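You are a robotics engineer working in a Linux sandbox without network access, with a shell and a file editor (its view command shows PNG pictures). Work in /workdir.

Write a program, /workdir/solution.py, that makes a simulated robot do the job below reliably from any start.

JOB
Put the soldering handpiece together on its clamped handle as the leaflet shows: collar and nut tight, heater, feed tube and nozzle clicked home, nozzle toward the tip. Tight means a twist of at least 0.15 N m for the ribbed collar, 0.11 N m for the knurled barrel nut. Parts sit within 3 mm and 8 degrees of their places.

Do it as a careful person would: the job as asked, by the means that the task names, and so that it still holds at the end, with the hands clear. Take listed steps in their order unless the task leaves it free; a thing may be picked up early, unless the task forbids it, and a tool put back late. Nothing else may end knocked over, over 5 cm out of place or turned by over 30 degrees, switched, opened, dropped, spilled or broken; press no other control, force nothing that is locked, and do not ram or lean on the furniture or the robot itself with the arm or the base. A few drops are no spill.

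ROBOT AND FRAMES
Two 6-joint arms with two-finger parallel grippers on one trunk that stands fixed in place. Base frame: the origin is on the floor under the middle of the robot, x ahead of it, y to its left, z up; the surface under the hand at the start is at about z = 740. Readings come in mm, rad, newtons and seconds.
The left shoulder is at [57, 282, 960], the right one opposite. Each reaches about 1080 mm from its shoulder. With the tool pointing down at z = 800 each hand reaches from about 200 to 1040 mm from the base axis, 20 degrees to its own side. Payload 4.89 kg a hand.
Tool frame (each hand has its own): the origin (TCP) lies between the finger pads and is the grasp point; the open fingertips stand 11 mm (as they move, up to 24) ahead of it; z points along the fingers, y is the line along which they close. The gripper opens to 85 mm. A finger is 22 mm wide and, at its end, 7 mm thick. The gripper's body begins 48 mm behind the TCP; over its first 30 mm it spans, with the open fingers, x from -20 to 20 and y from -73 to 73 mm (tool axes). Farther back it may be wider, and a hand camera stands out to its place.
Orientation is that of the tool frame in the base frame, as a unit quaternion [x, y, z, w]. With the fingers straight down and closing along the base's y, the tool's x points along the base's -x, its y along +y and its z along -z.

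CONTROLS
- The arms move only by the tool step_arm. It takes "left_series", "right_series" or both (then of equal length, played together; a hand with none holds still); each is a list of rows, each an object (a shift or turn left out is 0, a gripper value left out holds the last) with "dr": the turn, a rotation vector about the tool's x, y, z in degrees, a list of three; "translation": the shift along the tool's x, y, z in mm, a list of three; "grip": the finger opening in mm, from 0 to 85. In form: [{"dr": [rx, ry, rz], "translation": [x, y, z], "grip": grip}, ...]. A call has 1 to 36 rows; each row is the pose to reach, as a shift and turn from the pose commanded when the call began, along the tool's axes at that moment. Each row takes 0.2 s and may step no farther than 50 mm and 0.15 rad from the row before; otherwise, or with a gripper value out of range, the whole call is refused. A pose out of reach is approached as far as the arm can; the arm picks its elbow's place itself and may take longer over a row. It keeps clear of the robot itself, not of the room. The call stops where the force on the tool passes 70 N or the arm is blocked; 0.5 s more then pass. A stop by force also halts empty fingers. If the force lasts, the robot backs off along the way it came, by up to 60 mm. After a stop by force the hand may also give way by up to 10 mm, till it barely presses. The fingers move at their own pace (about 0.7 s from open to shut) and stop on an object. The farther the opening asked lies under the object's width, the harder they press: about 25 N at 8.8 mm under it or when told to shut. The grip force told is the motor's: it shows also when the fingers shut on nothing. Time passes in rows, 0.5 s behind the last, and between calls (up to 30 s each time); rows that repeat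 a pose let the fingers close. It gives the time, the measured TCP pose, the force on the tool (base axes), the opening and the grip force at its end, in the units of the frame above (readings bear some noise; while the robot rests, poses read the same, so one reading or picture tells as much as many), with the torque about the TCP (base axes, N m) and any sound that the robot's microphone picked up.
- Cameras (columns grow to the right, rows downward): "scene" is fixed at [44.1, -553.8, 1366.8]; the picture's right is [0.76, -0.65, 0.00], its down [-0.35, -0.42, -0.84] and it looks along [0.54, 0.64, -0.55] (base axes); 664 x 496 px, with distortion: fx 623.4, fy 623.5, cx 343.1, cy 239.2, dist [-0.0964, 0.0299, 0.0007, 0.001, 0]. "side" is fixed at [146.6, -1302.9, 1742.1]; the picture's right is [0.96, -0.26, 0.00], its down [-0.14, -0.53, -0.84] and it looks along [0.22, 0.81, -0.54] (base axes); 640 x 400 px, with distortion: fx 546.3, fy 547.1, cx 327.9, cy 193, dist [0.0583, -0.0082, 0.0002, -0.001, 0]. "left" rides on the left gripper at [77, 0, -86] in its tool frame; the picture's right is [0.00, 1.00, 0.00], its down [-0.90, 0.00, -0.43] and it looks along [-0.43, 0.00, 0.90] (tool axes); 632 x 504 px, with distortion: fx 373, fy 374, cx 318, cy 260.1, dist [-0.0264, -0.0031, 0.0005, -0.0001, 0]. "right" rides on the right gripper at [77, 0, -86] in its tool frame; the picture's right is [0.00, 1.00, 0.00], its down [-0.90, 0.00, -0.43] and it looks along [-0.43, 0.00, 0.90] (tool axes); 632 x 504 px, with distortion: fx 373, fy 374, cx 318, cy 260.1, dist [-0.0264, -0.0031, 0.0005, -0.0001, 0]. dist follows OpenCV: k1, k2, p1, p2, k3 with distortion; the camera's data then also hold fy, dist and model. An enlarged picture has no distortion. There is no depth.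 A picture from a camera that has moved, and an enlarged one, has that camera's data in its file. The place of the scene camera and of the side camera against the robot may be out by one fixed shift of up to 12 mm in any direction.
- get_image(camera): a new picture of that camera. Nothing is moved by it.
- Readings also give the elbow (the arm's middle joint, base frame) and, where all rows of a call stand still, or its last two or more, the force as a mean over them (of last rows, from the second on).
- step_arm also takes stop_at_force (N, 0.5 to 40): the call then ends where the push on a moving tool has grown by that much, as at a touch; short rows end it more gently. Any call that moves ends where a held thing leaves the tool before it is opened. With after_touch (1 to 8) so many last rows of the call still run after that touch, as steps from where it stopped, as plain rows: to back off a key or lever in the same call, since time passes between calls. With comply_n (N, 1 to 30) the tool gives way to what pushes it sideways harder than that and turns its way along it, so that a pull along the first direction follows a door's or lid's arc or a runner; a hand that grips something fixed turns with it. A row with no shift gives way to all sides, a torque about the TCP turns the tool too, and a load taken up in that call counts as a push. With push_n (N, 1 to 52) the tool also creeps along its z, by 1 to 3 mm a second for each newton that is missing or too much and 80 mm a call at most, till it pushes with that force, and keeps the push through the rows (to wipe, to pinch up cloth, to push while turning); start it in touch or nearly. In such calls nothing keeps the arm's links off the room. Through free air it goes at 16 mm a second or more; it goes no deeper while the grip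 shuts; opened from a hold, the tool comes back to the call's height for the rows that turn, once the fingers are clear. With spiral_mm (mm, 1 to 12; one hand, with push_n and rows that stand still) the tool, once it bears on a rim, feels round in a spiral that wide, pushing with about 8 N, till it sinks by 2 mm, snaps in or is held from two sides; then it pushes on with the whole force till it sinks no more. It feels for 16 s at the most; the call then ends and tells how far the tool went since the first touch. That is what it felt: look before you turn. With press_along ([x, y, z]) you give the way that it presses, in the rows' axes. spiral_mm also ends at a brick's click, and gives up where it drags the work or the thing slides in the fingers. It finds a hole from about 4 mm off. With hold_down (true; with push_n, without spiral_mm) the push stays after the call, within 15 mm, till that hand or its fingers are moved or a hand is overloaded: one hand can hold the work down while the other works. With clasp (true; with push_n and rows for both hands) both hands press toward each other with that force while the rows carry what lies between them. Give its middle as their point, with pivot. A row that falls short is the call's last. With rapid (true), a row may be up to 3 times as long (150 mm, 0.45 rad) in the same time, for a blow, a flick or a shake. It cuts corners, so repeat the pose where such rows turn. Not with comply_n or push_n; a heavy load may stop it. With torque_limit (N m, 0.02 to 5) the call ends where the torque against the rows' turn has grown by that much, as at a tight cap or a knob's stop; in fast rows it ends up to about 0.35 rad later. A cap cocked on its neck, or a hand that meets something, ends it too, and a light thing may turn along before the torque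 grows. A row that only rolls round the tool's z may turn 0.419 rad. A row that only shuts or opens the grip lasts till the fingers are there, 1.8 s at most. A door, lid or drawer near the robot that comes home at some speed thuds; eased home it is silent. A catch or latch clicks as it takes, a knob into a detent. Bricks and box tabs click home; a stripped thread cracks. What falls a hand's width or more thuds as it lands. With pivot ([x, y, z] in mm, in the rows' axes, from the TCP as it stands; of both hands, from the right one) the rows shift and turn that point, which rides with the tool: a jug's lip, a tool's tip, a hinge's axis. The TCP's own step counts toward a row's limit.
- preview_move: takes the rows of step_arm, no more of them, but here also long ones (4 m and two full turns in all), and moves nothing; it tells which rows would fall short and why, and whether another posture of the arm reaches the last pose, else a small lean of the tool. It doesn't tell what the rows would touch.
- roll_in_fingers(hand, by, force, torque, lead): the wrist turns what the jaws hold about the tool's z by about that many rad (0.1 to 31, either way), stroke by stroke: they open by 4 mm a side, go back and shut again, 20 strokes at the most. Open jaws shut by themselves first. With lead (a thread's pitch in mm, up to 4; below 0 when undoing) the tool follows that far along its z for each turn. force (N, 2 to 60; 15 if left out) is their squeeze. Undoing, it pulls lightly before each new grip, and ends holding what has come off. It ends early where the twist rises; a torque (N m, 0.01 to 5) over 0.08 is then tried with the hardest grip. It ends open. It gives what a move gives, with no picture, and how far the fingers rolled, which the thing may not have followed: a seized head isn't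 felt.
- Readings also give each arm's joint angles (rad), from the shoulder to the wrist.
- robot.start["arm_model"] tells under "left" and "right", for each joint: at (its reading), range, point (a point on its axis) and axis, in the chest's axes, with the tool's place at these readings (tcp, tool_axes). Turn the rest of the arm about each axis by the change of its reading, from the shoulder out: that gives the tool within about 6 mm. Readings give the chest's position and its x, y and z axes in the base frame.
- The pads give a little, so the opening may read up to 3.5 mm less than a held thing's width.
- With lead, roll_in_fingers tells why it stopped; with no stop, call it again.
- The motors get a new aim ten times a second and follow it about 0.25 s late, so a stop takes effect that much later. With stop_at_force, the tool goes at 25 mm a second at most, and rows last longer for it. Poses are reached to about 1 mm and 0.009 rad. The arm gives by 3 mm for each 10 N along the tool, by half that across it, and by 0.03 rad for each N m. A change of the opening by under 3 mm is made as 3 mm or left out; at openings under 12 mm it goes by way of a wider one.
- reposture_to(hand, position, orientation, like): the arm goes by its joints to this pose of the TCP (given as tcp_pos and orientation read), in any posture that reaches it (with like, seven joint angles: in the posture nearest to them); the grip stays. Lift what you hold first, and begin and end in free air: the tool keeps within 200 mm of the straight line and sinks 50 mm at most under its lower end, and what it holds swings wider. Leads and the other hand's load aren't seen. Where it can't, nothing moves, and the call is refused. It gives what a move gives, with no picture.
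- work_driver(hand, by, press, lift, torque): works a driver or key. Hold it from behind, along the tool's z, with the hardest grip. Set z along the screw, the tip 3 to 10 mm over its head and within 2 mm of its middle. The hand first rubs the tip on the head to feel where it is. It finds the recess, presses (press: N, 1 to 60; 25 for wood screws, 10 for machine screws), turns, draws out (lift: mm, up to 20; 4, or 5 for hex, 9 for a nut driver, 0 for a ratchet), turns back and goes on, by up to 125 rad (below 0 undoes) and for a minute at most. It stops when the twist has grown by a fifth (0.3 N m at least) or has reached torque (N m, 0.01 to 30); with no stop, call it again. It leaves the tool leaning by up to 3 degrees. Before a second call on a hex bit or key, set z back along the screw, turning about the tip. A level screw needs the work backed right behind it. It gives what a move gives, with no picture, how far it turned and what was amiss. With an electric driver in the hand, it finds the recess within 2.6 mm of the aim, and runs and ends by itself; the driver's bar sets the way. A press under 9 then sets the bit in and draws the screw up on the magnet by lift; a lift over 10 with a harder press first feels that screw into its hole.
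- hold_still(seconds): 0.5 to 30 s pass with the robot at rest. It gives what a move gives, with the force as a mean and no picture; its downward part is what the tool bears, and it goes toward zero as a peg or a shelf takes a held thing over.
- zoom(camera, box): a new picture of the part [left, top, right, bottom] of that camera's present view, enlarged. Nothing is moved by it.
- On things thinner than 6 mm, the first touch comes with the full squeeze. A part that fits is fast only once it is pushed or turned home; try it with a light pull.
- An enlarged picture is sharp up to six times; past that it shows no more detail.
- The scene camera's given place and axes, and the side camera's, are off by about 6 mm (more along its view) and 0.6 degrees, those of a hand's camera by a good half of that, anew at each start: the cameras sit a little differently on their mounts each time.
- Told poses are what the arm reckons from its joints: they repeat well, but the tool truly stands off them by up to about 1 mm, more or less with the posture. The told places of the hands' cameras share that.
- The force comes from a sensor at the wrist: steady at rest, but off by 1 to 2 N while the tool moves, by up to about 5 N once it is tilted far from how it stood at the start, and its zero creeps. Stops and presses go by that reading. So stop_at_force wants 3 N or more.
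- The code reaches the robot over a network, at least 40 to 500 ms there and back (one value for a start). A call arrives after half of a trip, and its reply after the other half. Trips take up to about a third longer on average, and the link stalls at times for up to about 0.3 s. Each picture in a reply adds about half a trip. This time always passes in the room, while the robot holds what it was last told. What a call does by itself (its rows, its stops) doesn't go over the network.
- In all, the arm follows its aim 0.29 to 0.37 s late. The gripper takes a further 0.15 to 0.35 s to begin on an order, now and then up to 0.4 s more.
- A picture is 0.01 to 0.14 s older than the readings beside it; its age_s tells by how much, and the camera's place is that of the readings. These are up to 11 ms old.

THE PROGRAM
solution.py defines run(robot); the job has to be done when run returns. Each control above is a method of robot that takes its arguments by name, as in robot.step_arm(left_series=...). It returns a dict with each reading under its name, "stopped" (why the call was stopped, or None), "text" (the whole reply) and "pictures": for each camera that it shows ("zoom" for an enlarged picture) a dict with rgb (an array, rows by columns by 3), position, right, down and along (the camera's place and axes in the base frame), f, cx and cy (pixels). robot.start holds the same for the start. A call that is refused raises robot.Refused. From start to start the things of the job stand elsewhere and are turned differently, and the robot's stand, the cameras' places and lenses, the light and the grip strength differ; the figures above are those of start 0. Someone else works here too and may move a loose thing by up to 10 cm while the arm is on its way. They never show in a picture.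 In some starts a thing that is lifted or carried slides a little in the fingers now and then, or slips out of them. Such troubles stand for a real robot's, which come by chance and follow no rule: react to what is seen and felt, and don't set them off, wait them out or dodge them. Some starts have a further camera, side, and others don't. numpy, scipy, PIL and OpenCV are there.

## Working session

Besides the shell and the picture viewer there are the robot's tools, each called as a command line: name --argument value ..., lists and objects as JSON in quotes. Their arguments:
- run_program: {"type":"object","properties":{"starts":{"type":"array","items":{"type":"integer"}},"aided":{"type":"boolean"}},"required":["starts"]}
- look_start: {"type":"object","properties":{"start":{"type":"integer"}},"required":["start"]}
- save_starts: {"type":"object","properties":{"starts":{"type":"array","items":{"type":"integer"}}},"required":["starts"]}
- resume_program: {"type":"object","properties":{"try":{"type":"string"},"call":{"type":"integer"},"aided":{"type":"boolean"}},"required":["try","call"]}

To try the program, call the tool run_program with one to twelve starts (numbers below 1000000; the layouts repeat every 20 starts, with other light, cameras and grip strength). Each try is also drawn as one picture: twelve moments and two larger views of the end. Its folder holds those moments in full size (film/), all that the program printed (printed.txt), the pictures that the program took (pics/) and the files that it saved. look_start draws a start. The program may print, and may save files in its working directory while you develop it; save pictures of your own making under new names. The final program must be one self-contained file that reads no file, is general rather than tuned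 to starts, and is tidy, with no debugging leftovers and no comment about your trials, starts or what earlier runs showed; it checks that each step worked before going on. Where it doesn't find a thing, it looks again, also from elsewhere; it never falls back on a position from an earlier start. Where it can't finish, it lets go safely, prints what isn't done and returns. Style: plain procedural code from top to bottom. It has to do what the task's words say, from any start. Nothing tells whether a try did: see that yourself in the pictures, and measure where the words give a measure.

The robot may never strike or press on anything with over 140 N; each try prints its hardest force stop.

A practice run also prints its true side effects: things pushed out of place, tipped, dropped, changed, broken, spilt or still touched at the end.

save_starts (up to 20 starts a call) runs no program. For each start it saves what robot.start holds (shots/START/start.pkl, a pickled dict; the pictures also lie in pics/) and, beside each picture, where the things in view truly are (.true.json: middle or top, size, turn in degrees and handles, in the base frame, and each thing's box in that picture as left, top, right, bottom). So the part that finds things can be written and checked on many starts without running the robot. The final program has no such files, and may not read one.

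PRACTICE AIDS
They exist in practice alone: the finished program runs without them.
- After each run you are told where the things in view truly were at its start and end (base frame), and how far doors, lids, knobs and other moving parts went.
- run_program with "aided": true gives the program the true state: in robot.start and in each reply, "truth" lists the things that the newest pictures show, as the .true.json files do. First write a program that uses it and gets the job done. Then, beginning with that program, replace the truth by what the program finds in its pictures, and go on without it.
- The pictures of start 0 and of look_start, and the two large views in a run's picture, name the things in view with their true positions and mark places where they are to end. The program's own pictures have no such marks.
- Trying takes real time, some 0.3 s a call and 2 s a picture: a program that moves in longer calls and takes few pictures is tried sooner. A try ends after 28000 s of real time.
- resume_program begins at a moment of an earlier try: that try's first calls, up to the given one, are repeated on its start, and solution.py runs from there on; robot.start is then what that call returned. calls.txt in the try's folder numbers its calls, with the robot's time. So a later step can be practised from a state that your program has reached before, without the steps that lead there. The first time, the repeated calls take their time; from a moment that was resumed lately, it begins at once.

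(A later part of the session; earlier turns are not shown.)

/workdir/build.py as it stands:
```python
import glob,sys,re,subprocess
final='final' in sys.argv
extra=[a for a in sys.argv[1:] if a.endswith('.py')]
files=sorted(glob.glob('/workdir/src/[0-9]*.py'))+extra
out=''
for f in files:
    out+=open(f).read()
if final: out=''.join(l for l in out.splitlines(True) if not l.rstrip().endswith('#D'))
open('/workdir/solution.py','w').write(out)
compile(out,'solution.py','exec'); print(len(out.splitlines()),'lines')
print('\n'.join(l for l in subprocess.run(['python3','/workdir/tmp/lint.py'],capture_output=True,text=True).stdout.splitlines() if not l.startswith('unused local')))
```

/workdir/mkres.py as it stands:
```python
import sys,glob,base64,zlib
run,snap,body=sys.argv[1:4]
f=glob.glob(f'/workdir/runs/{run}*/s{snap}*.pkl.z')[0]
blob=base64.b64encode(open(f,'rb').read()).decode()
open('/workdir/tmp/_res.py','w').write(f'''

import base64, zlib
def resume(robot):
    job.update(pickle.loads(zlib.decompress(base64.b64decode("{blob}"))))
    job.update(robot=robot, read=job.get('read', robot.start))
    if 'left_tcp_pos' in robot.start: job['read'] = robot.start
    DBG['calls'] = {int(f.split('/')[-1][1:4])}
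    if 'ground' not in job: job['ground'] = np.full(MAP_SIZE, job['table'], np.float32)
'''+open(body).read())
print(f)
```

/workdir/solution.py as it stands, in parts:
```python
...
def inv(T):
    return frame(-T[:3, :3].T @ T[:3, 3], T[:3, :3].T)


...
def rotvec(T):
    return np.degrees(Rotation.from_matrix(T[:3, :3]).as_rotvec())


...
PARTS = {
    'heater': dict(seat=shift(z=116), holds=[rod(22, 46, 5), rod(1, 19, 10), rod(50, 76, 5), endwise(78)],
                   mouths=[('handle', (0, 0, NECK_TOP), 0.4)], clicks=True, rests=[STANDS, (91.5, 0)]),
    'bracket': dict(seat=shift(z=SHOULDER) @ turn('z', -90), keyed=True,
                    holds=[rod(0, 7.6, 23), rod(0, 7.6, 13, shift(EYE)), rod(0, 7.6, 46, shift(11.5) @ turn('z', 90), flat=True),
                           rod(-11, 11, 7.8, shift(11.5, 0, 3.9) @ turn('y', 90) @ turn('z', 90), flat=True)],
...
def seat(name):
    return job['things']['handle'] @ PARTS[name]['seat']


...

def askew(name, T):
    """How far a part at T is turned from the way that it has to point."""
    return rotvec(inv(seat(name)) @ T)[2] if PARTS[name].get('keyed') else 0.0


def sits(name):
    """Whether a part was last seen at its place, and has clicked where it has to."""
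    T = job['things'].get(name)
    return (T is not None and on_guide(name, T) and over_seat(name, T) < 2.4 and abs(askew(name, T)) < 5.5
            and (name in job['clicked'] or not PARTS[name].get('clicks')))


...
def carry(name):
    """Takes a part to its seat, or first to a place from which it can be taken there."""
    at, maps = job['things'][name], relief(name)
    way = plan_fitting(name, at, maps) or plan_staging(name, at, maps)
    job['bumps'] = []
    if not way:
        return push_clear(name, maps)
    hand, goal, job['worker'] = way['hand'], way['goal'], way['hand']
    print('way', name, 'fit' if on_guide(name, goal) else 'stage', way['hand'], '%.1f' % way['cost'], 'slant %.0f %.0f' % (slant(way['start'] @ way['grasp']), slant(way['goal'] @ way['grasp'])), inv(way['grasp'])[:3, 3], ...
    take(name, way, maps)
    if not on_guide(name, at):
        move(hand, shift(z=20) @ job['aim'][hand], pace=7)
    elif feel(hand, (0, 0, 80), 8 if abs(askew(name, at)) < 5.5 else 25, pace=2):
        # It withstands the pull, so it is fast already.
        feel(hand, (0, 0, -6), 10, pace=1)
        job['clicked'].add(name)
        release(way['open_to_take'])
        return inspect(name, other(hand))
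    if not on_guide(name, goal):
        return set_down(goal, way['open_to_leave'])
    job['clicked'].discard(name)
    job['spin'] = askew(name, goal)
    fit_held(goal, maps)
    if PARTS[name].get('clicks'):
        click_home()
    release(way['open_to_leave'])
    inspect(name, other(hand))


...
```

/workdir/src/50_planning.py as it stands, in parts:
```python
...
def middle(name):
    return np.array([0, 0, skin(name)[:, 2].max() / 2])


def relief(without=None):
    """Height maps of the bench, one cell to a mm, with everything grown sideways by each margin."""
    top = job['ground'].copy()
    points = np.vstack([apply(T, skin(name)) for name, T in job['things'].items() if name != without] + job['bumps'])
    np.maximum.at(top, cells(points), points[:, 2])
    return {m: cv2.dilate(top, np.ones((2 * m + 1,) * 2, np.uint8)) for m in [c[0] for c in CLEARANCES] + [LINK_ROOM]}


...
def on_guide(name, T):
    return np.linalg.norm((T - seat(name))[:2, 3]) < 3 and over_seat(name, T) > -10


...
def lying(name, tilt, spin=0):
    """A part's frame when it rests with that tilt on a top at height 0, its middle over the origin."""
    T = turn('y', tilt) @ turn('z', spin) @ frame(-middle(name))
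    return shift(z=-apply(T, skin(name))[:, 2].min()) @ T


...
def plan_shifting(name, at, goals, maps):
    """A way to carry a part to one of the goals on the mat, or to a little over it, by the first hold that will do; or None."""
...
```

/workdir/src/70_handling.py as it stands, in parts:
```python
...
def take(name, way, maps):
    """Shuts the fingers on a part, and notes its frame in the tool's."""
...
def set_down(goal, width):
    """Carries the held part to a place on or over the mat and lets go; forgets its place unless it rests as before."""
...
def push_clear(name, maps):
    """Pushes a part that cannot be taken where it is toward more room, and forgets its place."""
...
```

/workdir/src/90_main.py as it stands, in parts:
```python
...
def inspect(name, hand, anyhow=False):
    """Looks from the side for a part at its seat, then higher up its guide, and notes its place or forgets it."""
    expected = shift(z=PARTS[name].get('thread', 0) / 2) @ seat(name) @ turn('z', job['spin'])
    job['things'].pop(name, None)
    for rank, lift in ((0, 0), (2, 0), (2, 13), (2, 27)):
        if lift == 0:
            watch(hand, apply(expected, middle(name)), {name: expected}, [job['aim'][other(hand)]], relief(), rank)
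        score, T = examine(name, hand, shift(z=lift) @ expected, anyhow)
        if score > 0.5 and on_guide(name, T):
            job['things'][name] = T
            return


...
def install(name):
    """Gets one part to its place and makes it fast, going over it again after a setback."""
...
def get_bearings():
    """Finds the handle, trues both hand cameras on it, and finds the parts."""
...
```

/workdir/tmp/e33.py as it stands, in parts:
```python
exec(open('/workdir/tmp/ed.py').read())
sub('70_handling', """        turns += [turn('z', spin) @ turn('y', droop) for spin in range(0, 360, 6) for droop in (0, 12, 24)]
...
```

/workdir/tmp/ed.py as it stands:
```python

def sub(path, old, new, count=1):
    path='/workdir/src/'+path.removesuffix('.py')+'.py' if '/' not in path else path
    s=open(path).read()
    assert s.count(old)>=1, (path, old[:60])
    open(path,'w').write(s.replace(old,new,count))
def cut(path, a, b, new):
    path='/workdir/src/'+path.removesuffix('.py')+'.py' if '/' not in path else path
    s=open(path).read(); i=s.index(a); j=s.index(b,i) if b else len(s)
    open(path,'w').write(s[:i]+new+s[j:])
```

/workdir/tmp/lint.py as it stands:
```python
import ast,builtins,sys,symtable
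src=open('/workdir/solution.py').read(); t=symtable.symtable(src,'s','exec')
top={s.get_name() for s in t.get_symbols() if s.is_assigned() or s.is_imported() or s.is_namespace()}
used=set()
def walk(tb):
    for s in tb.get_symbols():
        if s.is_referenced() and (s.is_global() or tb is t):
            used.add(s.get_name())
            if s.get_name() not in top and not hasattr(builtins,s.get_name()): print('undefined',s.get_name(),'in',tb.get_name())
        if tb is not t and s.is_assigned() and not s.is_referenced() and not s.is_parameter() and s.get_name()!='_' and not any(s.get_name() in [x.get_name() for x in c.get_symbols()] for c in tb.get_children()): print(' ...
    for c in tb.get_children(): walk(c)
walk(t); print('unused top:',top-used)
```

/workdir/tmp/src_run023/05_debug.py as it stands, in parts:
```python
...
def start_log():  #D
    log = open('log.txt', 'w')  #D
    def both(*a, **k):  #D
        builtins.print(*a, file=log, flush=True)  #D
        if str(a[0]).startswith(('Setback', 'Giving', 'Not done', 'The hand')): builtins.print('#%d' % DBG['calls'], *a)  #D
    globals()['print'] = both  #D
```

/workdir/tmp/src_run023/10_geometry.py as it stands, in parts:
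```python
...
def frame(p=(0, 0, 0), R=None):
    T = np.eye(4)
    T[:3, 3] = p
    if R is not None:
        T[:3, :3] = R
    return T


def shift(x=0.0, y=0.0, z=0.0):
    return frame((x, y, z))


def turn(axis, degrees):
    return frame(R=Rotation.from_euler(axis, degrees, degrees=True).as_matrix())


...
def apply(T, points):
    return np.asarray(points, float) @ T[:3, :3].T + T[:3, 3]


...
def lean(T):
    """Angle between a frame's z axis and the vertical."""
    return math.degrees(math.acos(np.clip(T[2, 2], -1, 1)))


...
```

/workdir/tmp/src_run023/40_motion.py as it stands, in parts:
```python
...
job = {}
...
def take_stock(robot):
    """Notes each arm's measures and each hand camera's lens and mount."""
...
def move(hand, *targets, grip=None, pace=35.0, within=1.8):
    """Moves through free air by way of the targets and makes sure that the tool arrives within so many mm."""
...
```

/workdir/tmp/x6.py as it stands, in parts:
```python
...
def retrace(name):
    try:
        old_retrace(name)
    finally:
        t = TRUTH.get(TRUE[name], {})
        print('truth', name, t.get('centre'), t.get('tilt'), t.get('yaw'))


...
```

```bash
cd /workdir && ./py - <<'E'
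exec(open('/workdir/tmp/ed.py').read())
sub('90_main', "if score > 0.5 and on_guide(name, T):", "if score > 0.5 + 0.15 * anyhow and on_guide(name, T):")
E
cat > tmp/b97.py <<'E'
def run(robot):
    start_log()
    resume(robot)
    install('bracket')
    print('The hand: bracket done')
E
python3 mkres.py 023_start97 202 tmp/b97.py && python3 build.py tmp/_res.py; sed -n '200,204p' runs/023_start97/calls.txt | cut -c1-150
```

```text
/workdir/runs/023_start97/s202_setback_bracket.pkl.z
1911 lines
unused top: {'run'}
200 366.1 s step_arm
201 367.2 s step_arm
202 368.8 s step_arm
203 374.1 s step_arm
204 375.4 s step_arm
```

resume_program --try "023_start97" --call 202 --aided true

```text
start 97: the program ran to its end; ended at 764 s after 184 calls; force stops 0; side effects: none; picture: runs/026_start97/film.png
truly, at the start (base frame, mm): feed bracket middle [644.0, 23.0, 744.0], turned 61.0 degrees; brass spacer middle [439.0, 85.0, 747.0], turned 147.0 degrees; soldering tip middle [550.0, 240.0, 776.0], turned 90.0 degrees; steel barrel middle [657.0, -32.0, 765.0], turned -170.0 degrees; ceramic heater middle [610.0, 240.0, 787.0], turned -90.0 degrees; ribbed collar middle [416.0, -132.0, 753.0], turned 130.0 degrees; knurled barrel nut middle [360.0, -80.0, 747.0], turned 53.0 degrees; feed tube middle [625.0, -100.0, 780.0], turned -90.0 degrees; bent nozzle middle [616.0, -160.0, 772.0], turned 0.0 degrees; orange-banded potentiometer middle [529.0, -313.0, 761.0], turned -90.0 degrees; orange-sleeved lead middle [637.0, -313.0, 760.0]; blue-banded potentiometer middle [529.0, -359.0, 761.0], turned -90.0 degrees; blue-sleeved lead middle [637.0, -359.0, 760.0]; purple-banded potentiometer middle [529.0, -405.0, 761.0], turned -90.0 degrees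; purple-sleeved lead middle [637.0, -405.0, 760.0]; red-banded potentiometer middle [529.0, -451.0, 761.0], turned -90.0 degrees
truly, at the end (base frame, mm): feed bracket middle [560.0, 18.0, 856.0], turned -90.0 degrees; brass spacer middle [439.0, 85.0, 747.0], turned 147.0 degrees; soldering tip middle [550.0, 240.0, 776.0], turned 90.0 degrees; steel barrel middle [657.0, -32.0, 765.0], turned -170.0 degrees; ceramic heater middle [560.0, 30.0, 895.0], turned -120.0 degrees; ribbed collar middle [416.0, -132.0, 753.0], turned 130.0 degrees; knurled barrel nut middle [360.0, -80.0, 747.0], turned 53.0 degrees; feed tube middle [625.0, -100.0, 780.0], turned -90.0 degrees; bent nozzle middle [616.0, -160.0, 772.0], turned 0.0 degrees; leaflet middle [874.0, -3.0, 873.0], turned -89.0 degrees; orange-banded potentiometer middle [529.0, -313.0, 761.0], turned -90.0 degrees; orange-sleeved lead middle [637.0, -313.0, 760.0]
#386 The hand: bracket done
```

```bash
cd /workdir; grep "^way\|Setback\|^found bracket\|confirm\|thud" runs/026_start97/log.txt | cut -c1-170; cat > tmp/x8.py <<'E'


def run(robot):
    take_stock(robot)
    start_log()
    get_bearings()
    H = job['things']['handle']
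    for name, rest, spot, yaw in (('nozzle', (90, 80), (88.5, -170), 90), ('tube', (90, 0), (42, -150), 90)):
        goal = frame(apply(H, (*spot, 0))) @ turn('z', yaw) @ lying(name, *rest)
        maps = relief(name)
        way = plan_shifting(name, job['things'][name], [shift(z=12) @ goal], maps) or plan_shifting(name, job['things'][name], [shift(z=12) @ goal @ turn('z', -160)], maps)
        print('Setback plan', name, bool(way))
        if way:
            take(name, way, maps)
            move(way['hand'], shift(z=20) @ job['aim'][way['hand']], pace=7)
            set_down(way['goal'], way['open_to_leave'])
            job['things'].pop(name, None)
    for name in ('nozzle', 'tube', 'collar', 'bracket', 'nozzle'):
        try:
            if name not in job['things']:
                retrace(name)
            print('Setback before', name, apply(job['things'][name], middle(name)), lean(job['things'][name]))
            push_clear(name, relief(name))
            retrace(name)
            print('Setback after', name, apply(job['things'][name], middle(name)), lean(job['things'][name]))
        except Trouble as trouble:
            print('Setback', trouble)
E
python3 build.py tmp/x8.py
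```

```text
found bracket 0.64 [595.16  98.99 752.21] tilt 90
way bracket stage left 3.5 slant 3 0 [-14.33  -3.9   18.89] 16 22 over -101 spin -107
confirm bracket 0.77 [-1.91  0.68 -2.82]
way bracket stage right 7.8 slant 51 40 [ -5.56 -11.5   21.87] 60 60 over -96 spin -45
confirm bracket 0.70 [ 1.62 -2.29 -0.24]
found bracket 0.88 [402.84   9.58 743.24] tilt 0
way bracket fit right 2.7 slant 25 25 [ 7.61  0.   26.46] 37 28 over 0 spin 0
confirm bracket 0.75 [ 0.61 -0.56  0.06]
1924 lines
unused top: {'run'}
```

run_program --starts '[0]' --aided true

```text
start 0: the program ran to its end; ended at 938 s after 563 calls; force stops 0; side effects: none; picture: runs/027_start0/film.png
truly, at the start (base frame, mm): feed bracket middle [477.0, -17.0, 744.0], turned 106.0 degrees; brass spacer middle [559.0, -130.0, 747.0], turned -82.0 degrees; soldering tip middle [550.0, 240.0, 776.0], turned 90.0 degrees; steel barrel middle [590.0, 185.0, 773.0], turned -31.0 degrees; ceramic heater middle [610.0, 240.0, 787.0], turned -90.0 degrees; ribbed collar middle [633.0, -17.0, 753.0], turned -8.0 degrees; knurled barrel nut middle [418.0, -128.0, 747.0], turned -124.0 degrees; feed tube middle [625.0, -100.0, 780.0], turned -90.0 degrees; bent nozzle middle [616.0, -160.0, 772.0], turned 0.0 degrees; orange-banded potentiometer middle [529.0, -313.0, 761.0], turned -90.0 degrees; orange-sleeved lead middle [637.0, -313.0, 760.0]; blue-banded potentiometer middle [529.0, -359.0, 761.0], turned -90.0 degrees; blue-sleeved lead middle [637.0, -359.0, 760.0]; purple-banded potentiometer middle [529.0, -405.0, 761.0], turned -90.0 degrees; purple-sleeved lead middle [637.0, -405.0, 760.0]; three-way plug middle [740.0, -317.0, 745.0], turned -90.0 degrees
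truly, at the end (base frame, mm): feed bracket middle [446.0, -70.0, 744.0], turned 112.0 degrees; brass spacer middle [555.0, -127.0, 747.0], turned -80.0 degrees; soldering tip middle [550.0, 240.0, 776.0], turned 90.0 degrees; steel barrel middle [590.0, 185.0, 773.0], turned -31.0 degrees; ceramic heater middle [610.0, 240.0, 787.0], turned -90.0 degrees; ribbed collar middle [658.0, 3.0, 753.0], turned 5.0 degrees; knurled barrel nut middle [418.0, -128.0, 747.0], turned -124.0 degrees; feed tube middle [548.0, -157.0, 745.0], turned 86.0 degrees; bent nozzle middle [700.0, -153.0, 744.0], turned -72.0 degrees; orange-banded potentiometer middle [529.0, -313.0, 761.0], turned -90.0 degrees; blue-banded potentiometer middle [529.0, -359.0, 761.0], turned -90.0 degrees; purple-banded potentiometer middle [529.0, -405.0, 761.0], turned -90.0 degrees; red-banded potentiometer middle [529.0, -451.0, 761.0], turned -90.0 degrees; green-banded potentiometer middle [529.0, -497.0, 761.0], turned -90.0 degrees; orange-sleeved lead middle [637.0, -313.0, 760.0]; blue-sleeved lead middle [637.0, -359.0, 760.0]
#77 Setback plan nozzle True
#92 Setback plan tube True
#162 Setback before nozzle [ 695.92 -155.14  744.63] 91.79639970048946
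#221 Setback after nozzle [ 708.01 -198.85  744.5 ] 90.29656205949647
#274 Setback before tube [ 573.99 -115.73  744.59] 89.92707297993704
#333 Setback after tube [ 547.85 -157.72  744.56] 89.98992362215789
#333 Setback before collar [633.9  -17.63 752.17] 110.10096819319726
#392 Setback after collar [658.33   2.15 752.17] 110.0917958048081
#392 Setback before bracket [480.16 -27.92 743.36] 0.00041564310744857845
#451 Setback after bracket [450.76 -81.9  743.36] 0.0001886607950227358
#504 Setback before nozzle [ 707.97 -198.99  744.51] 90.23842166664319
#563 Setback after nozzle [ 703.06 -161.87  744.48] 90.41732449746667
```

```bash
cd /workdir && for d in runs/021_start* runs/023_start{89,90,96,98}; do echo -n "$d "; grep "examine nozzle" $d/log.txt | tail -1 | cut -c1-120; done; python3 build.py; cp -r src tmp/src_run028; cp solution.py tmp/sol_run028.py
```

```text
runs/021_start76 examine nozzle 0.63 [ 0.63  1.24 -0.22] [-0.57 -0.55  0.57  0.54 -0.35  0.12] over 0.6
runs/021_start77 examine nozzle 0.67 [-0.16  0.29  0.13] [-0.54  0.43  0.86 -0.51  0.76  0.13] over 0.9
runs/021_start78 examine nozzle 0.67 [-0.06  0.23 -0.99] [-0.22  0.19  0.64 -0.16 -0.38 -1.65] over 0.6
runs/021_start79 runs/021_start80 examine nozzle 0.66 [ 1.14 -0.64 -1.46] [-0.29  0.23  0.78 -0.5  -0.21 -3.7 ] over 0.8
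runs/021_start81 examine nozzle 0.67 [ 0.69  1.18 -0.64] [ 0.2  -0.14  0.53  0.34 -0.13 -0.67] over 0.5
runs/021_start82 examine nozzle 0.73 [ 0.71  1.2  -0.02] [-0.12  0.19  0.65  0.27 -0.05 -0.35] over 0.6
runs/021_start83 examine nozzle 0.60 [-0.51  0.67 -0.63] [-0.23 -0.25  0.69 -0.1  -0.03 -0.83] over 0.7
runs/021_start84 examine nozzle 0.69 [-0.92 -0.34 -1.08] [ 0.12 -0.11  0.95  0.28  0.31 -2.29] over 0.9
runs/021_start85 runs/021_start86 examine nozzle 0.64 [ 1.02  1.23 -0.83] [-0.47  0.42  0.67 -0.28 -0.66 -1.14] over 0.7
runs/021_start87 examine nozzle 0.63 [-0.11 -1.27 -1.51] [ 0.65 -0.41  1.33  0.4  -0.27  0.3 ] over 1.3
runs/023_start89 examine nozzle 0.60 [-0.93  1.43 -1.04] [-0.25 -0.25  1.12  0.35 -0.22 -5.01] over 1.1
runs/023_start90 examine nozzle 0.61 [ 1.72  1.92 -0.19] [-0.11 -0.26  0.66  0.4  -0.33  1.41] over 0.7
runs/023_start96 examine nozzle 0.59 [-0.08  0.65 -0.72] [-0.22 -0.19  0.88  0.35 -0.3   1.32] over 0.9
runs/023_start98 examine nozzle 0.69 [-0.45  1.51  0.39] [-0.57 -0.85  0.51  0.23 -0.5  -1.88] over 0.5
1897 lines
unused top: {'run'}
```

```bash
cd /workdir && for d in runs/021_start80 runs/023_start89 runs/021_start84; do echo $d; grep "nozzle" $d/log.txt | grep "^way\|^align\|^gauge\|^exam\|^pressed" | tail -9 | cut -c1-175; grep "^watch" $d/log.txt | tail -2 | cut -c1-60; done
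```

```text
runs/021_start80
way nozzle fit right 0.9 slant 0 0 [ 3.   0.  29.9] 24 21 over 0 spin 0
gauge nozzle wide [0.67 0.82 0.31 0.73] slid [-0.58 -0.86 -0.12] [-0.25  0.29 -0.31] [-0.1  -1.15  0.54] [ 0.11  1.93 -0.51]
align nozzle off [-0.37 -1.51 13.87] tilts [ 0.09 -0.23  0.2 ]
gauge nozzle  [0.67 0.72 0.34 0.75] slid [ 0.02  0.03 -0.01] [-0.11  0.14  0.01] [-0.12 -0.97  0.43] [-0.06  1.91 -0.43]
gauge nozzle wide [0.67 0.72 0.33 0.75] slid [ 0.09  0.06 -0.06] [-0.17  0.16  0.04] [-0.14 -0.88  0.48] [-0.08  1.89 -0.47]
align nozzle off [-0.31  0.15 -0.32] tilts [-0.03 -0.44  0.16]
pressed nozzle -0.5 {'nozzle', 'tube', 'heater'}
examine nozzle 0.66 [ 1.14 -0.64 -1.46] [-0.29  0.23  0.78 -0.5  -0.21 -3.7 ] over 0.8
watch left ahead -40 theirs -77 azimuth -50 [1.85 2.14 2.7  
watch left ahead -40 theirs -78 azimuth -40 [1.27 1.36 1.56 
runs/023_start89
align nozzle off [-1.49 -0.27 12.63] tilts [-0.15 -0.22  8.2 ]
gauge nozzle  [0.63 0.69 0.53 0.75] slid [ 0.01 -0.03 -0.03] [0.12 0.08 0.02] [1.46 0.16 0.26] [-3.23  0.05  0.3 ]
align nozzle off [0.21 0.68 0.52] tilts [ 0.07 -0.29 -0.16]
gauge nozzle  [0.66 0.68 0.61 0.75] slid [ 0.02 -0.06  0.01] [ 0.13  0.08 -0.15] [1.42 0.13 0.28] [-3.32 -0.02  0.28]
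align nozzle off [0.02 0.52 0.1 ] tilts [ 0.21 -0.35  0.  ]
gauge nozzle  [0.65 0.65 0.57 0.75] slid [ 0.01 -0.02 -0.  ] [ 0.15  0.08 -0.28] [1.44 0.14 0.23] [-3.39 -0.09  0.35]
align nozzle off [-0.21  0.26 -0.27] tilts [ 0.36 -0.43  0.3 ]
pressed nozzle -0.7 {'nozzle', 'tube', 'heater'}
examine nozzle 0.60 [-0.93  1.43 -1.04] [-0.25 -0.25  1.12  0.35 -0.22 -5.01] over 1.1
watch right ahead 40 theirs -75 azimuth 50 [2.45 2.53 2.54 2
watch right ahead 40 theirs -84 azimuth 50 [0.68 0.88 0.92 1
runs/021_start84
align nozzle off [-0.5   2.19 11.91] tilts [-0.08  0.03  3.17]
gauge nozzle  [0.68 0.88 0.65 0.7 ] slid [-0.01 -0.    0.01] [ 0.03 -0.06  0.34] [ 1.23 -0.18  0.69] [-2.81  0.82  0.04]
align nozzle off [0.1  0.48 0.05] tilts [-0.09  0.11 -0.28]
gauge nozzle  [0.69 0.91 0.68 0.69] slid [-0.  0. -0.] [-0.01 -0.07  0.16] [ 1.2 -0.2  0.8] [-2.87  0.93 -0.03]
align nozzle off [ 0.03  0.4  -0.15] tilts [-0.12  0.17 -0.44]
gauge nozzle  [0.71 0.9  0.65 0.69] slid [0. 0. 0.] [-0.   -0.04  0.09] [ 1.2  -0.11  0.88] [-2.94  0.97 -0.08]
align nozzle off [0.14 0.01 0.26] tilts [-0.13  0.21 -0.53]
pressed nozzle 0.5 {'heater', 'tube', 'nozzle'}
examine nozzle 0.69 [-0.92 -0.34 -1.08] [ 0.12 -0.11  0.95  0.28  0.31 -2.29] over 0.9
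watch left ahead -40 theirs -75 azimuth -50 [2.2  2.29 2.47 
watch left ahead -40 theirs -79 azimuth -40 [1.24 1.32 1.54 
```

```bash
cd /workdir && ./py - <<'E'
exec(open('/workdir/tmp/ed.py').read())
sub('90_main', '''def askew(name, T):
    """How far a part at T is turned from the way that it has to point."""
    return rotvec(inv(seat(name)) @ T)[2] if PARTS[name].get('keyed') else 0.0
''', '''def askew(name, T):
    """How far a part at T is turned from the way that it has to point."""
    return rotvec(inv(seat(name)) @ T)[2] if PARTS[name].get('keyed') else 0.0


def points_right(name, T):
    return abs(askew(name, T)) < 4.5
''')
sub('90_main', "abs(askew(name, T)) < 5.5", "points_right(name, T)")
sub('90_main', "abs(askew(name, at)) < 5.5", "points_right(name, at)")
E
python3 build.py; rm -r tmp/src_run028; cp -r src tmp/src_run028; cp solution.py tmp/sol_run028.py
```

```text
1901 lines
unused top: {'run'}
```

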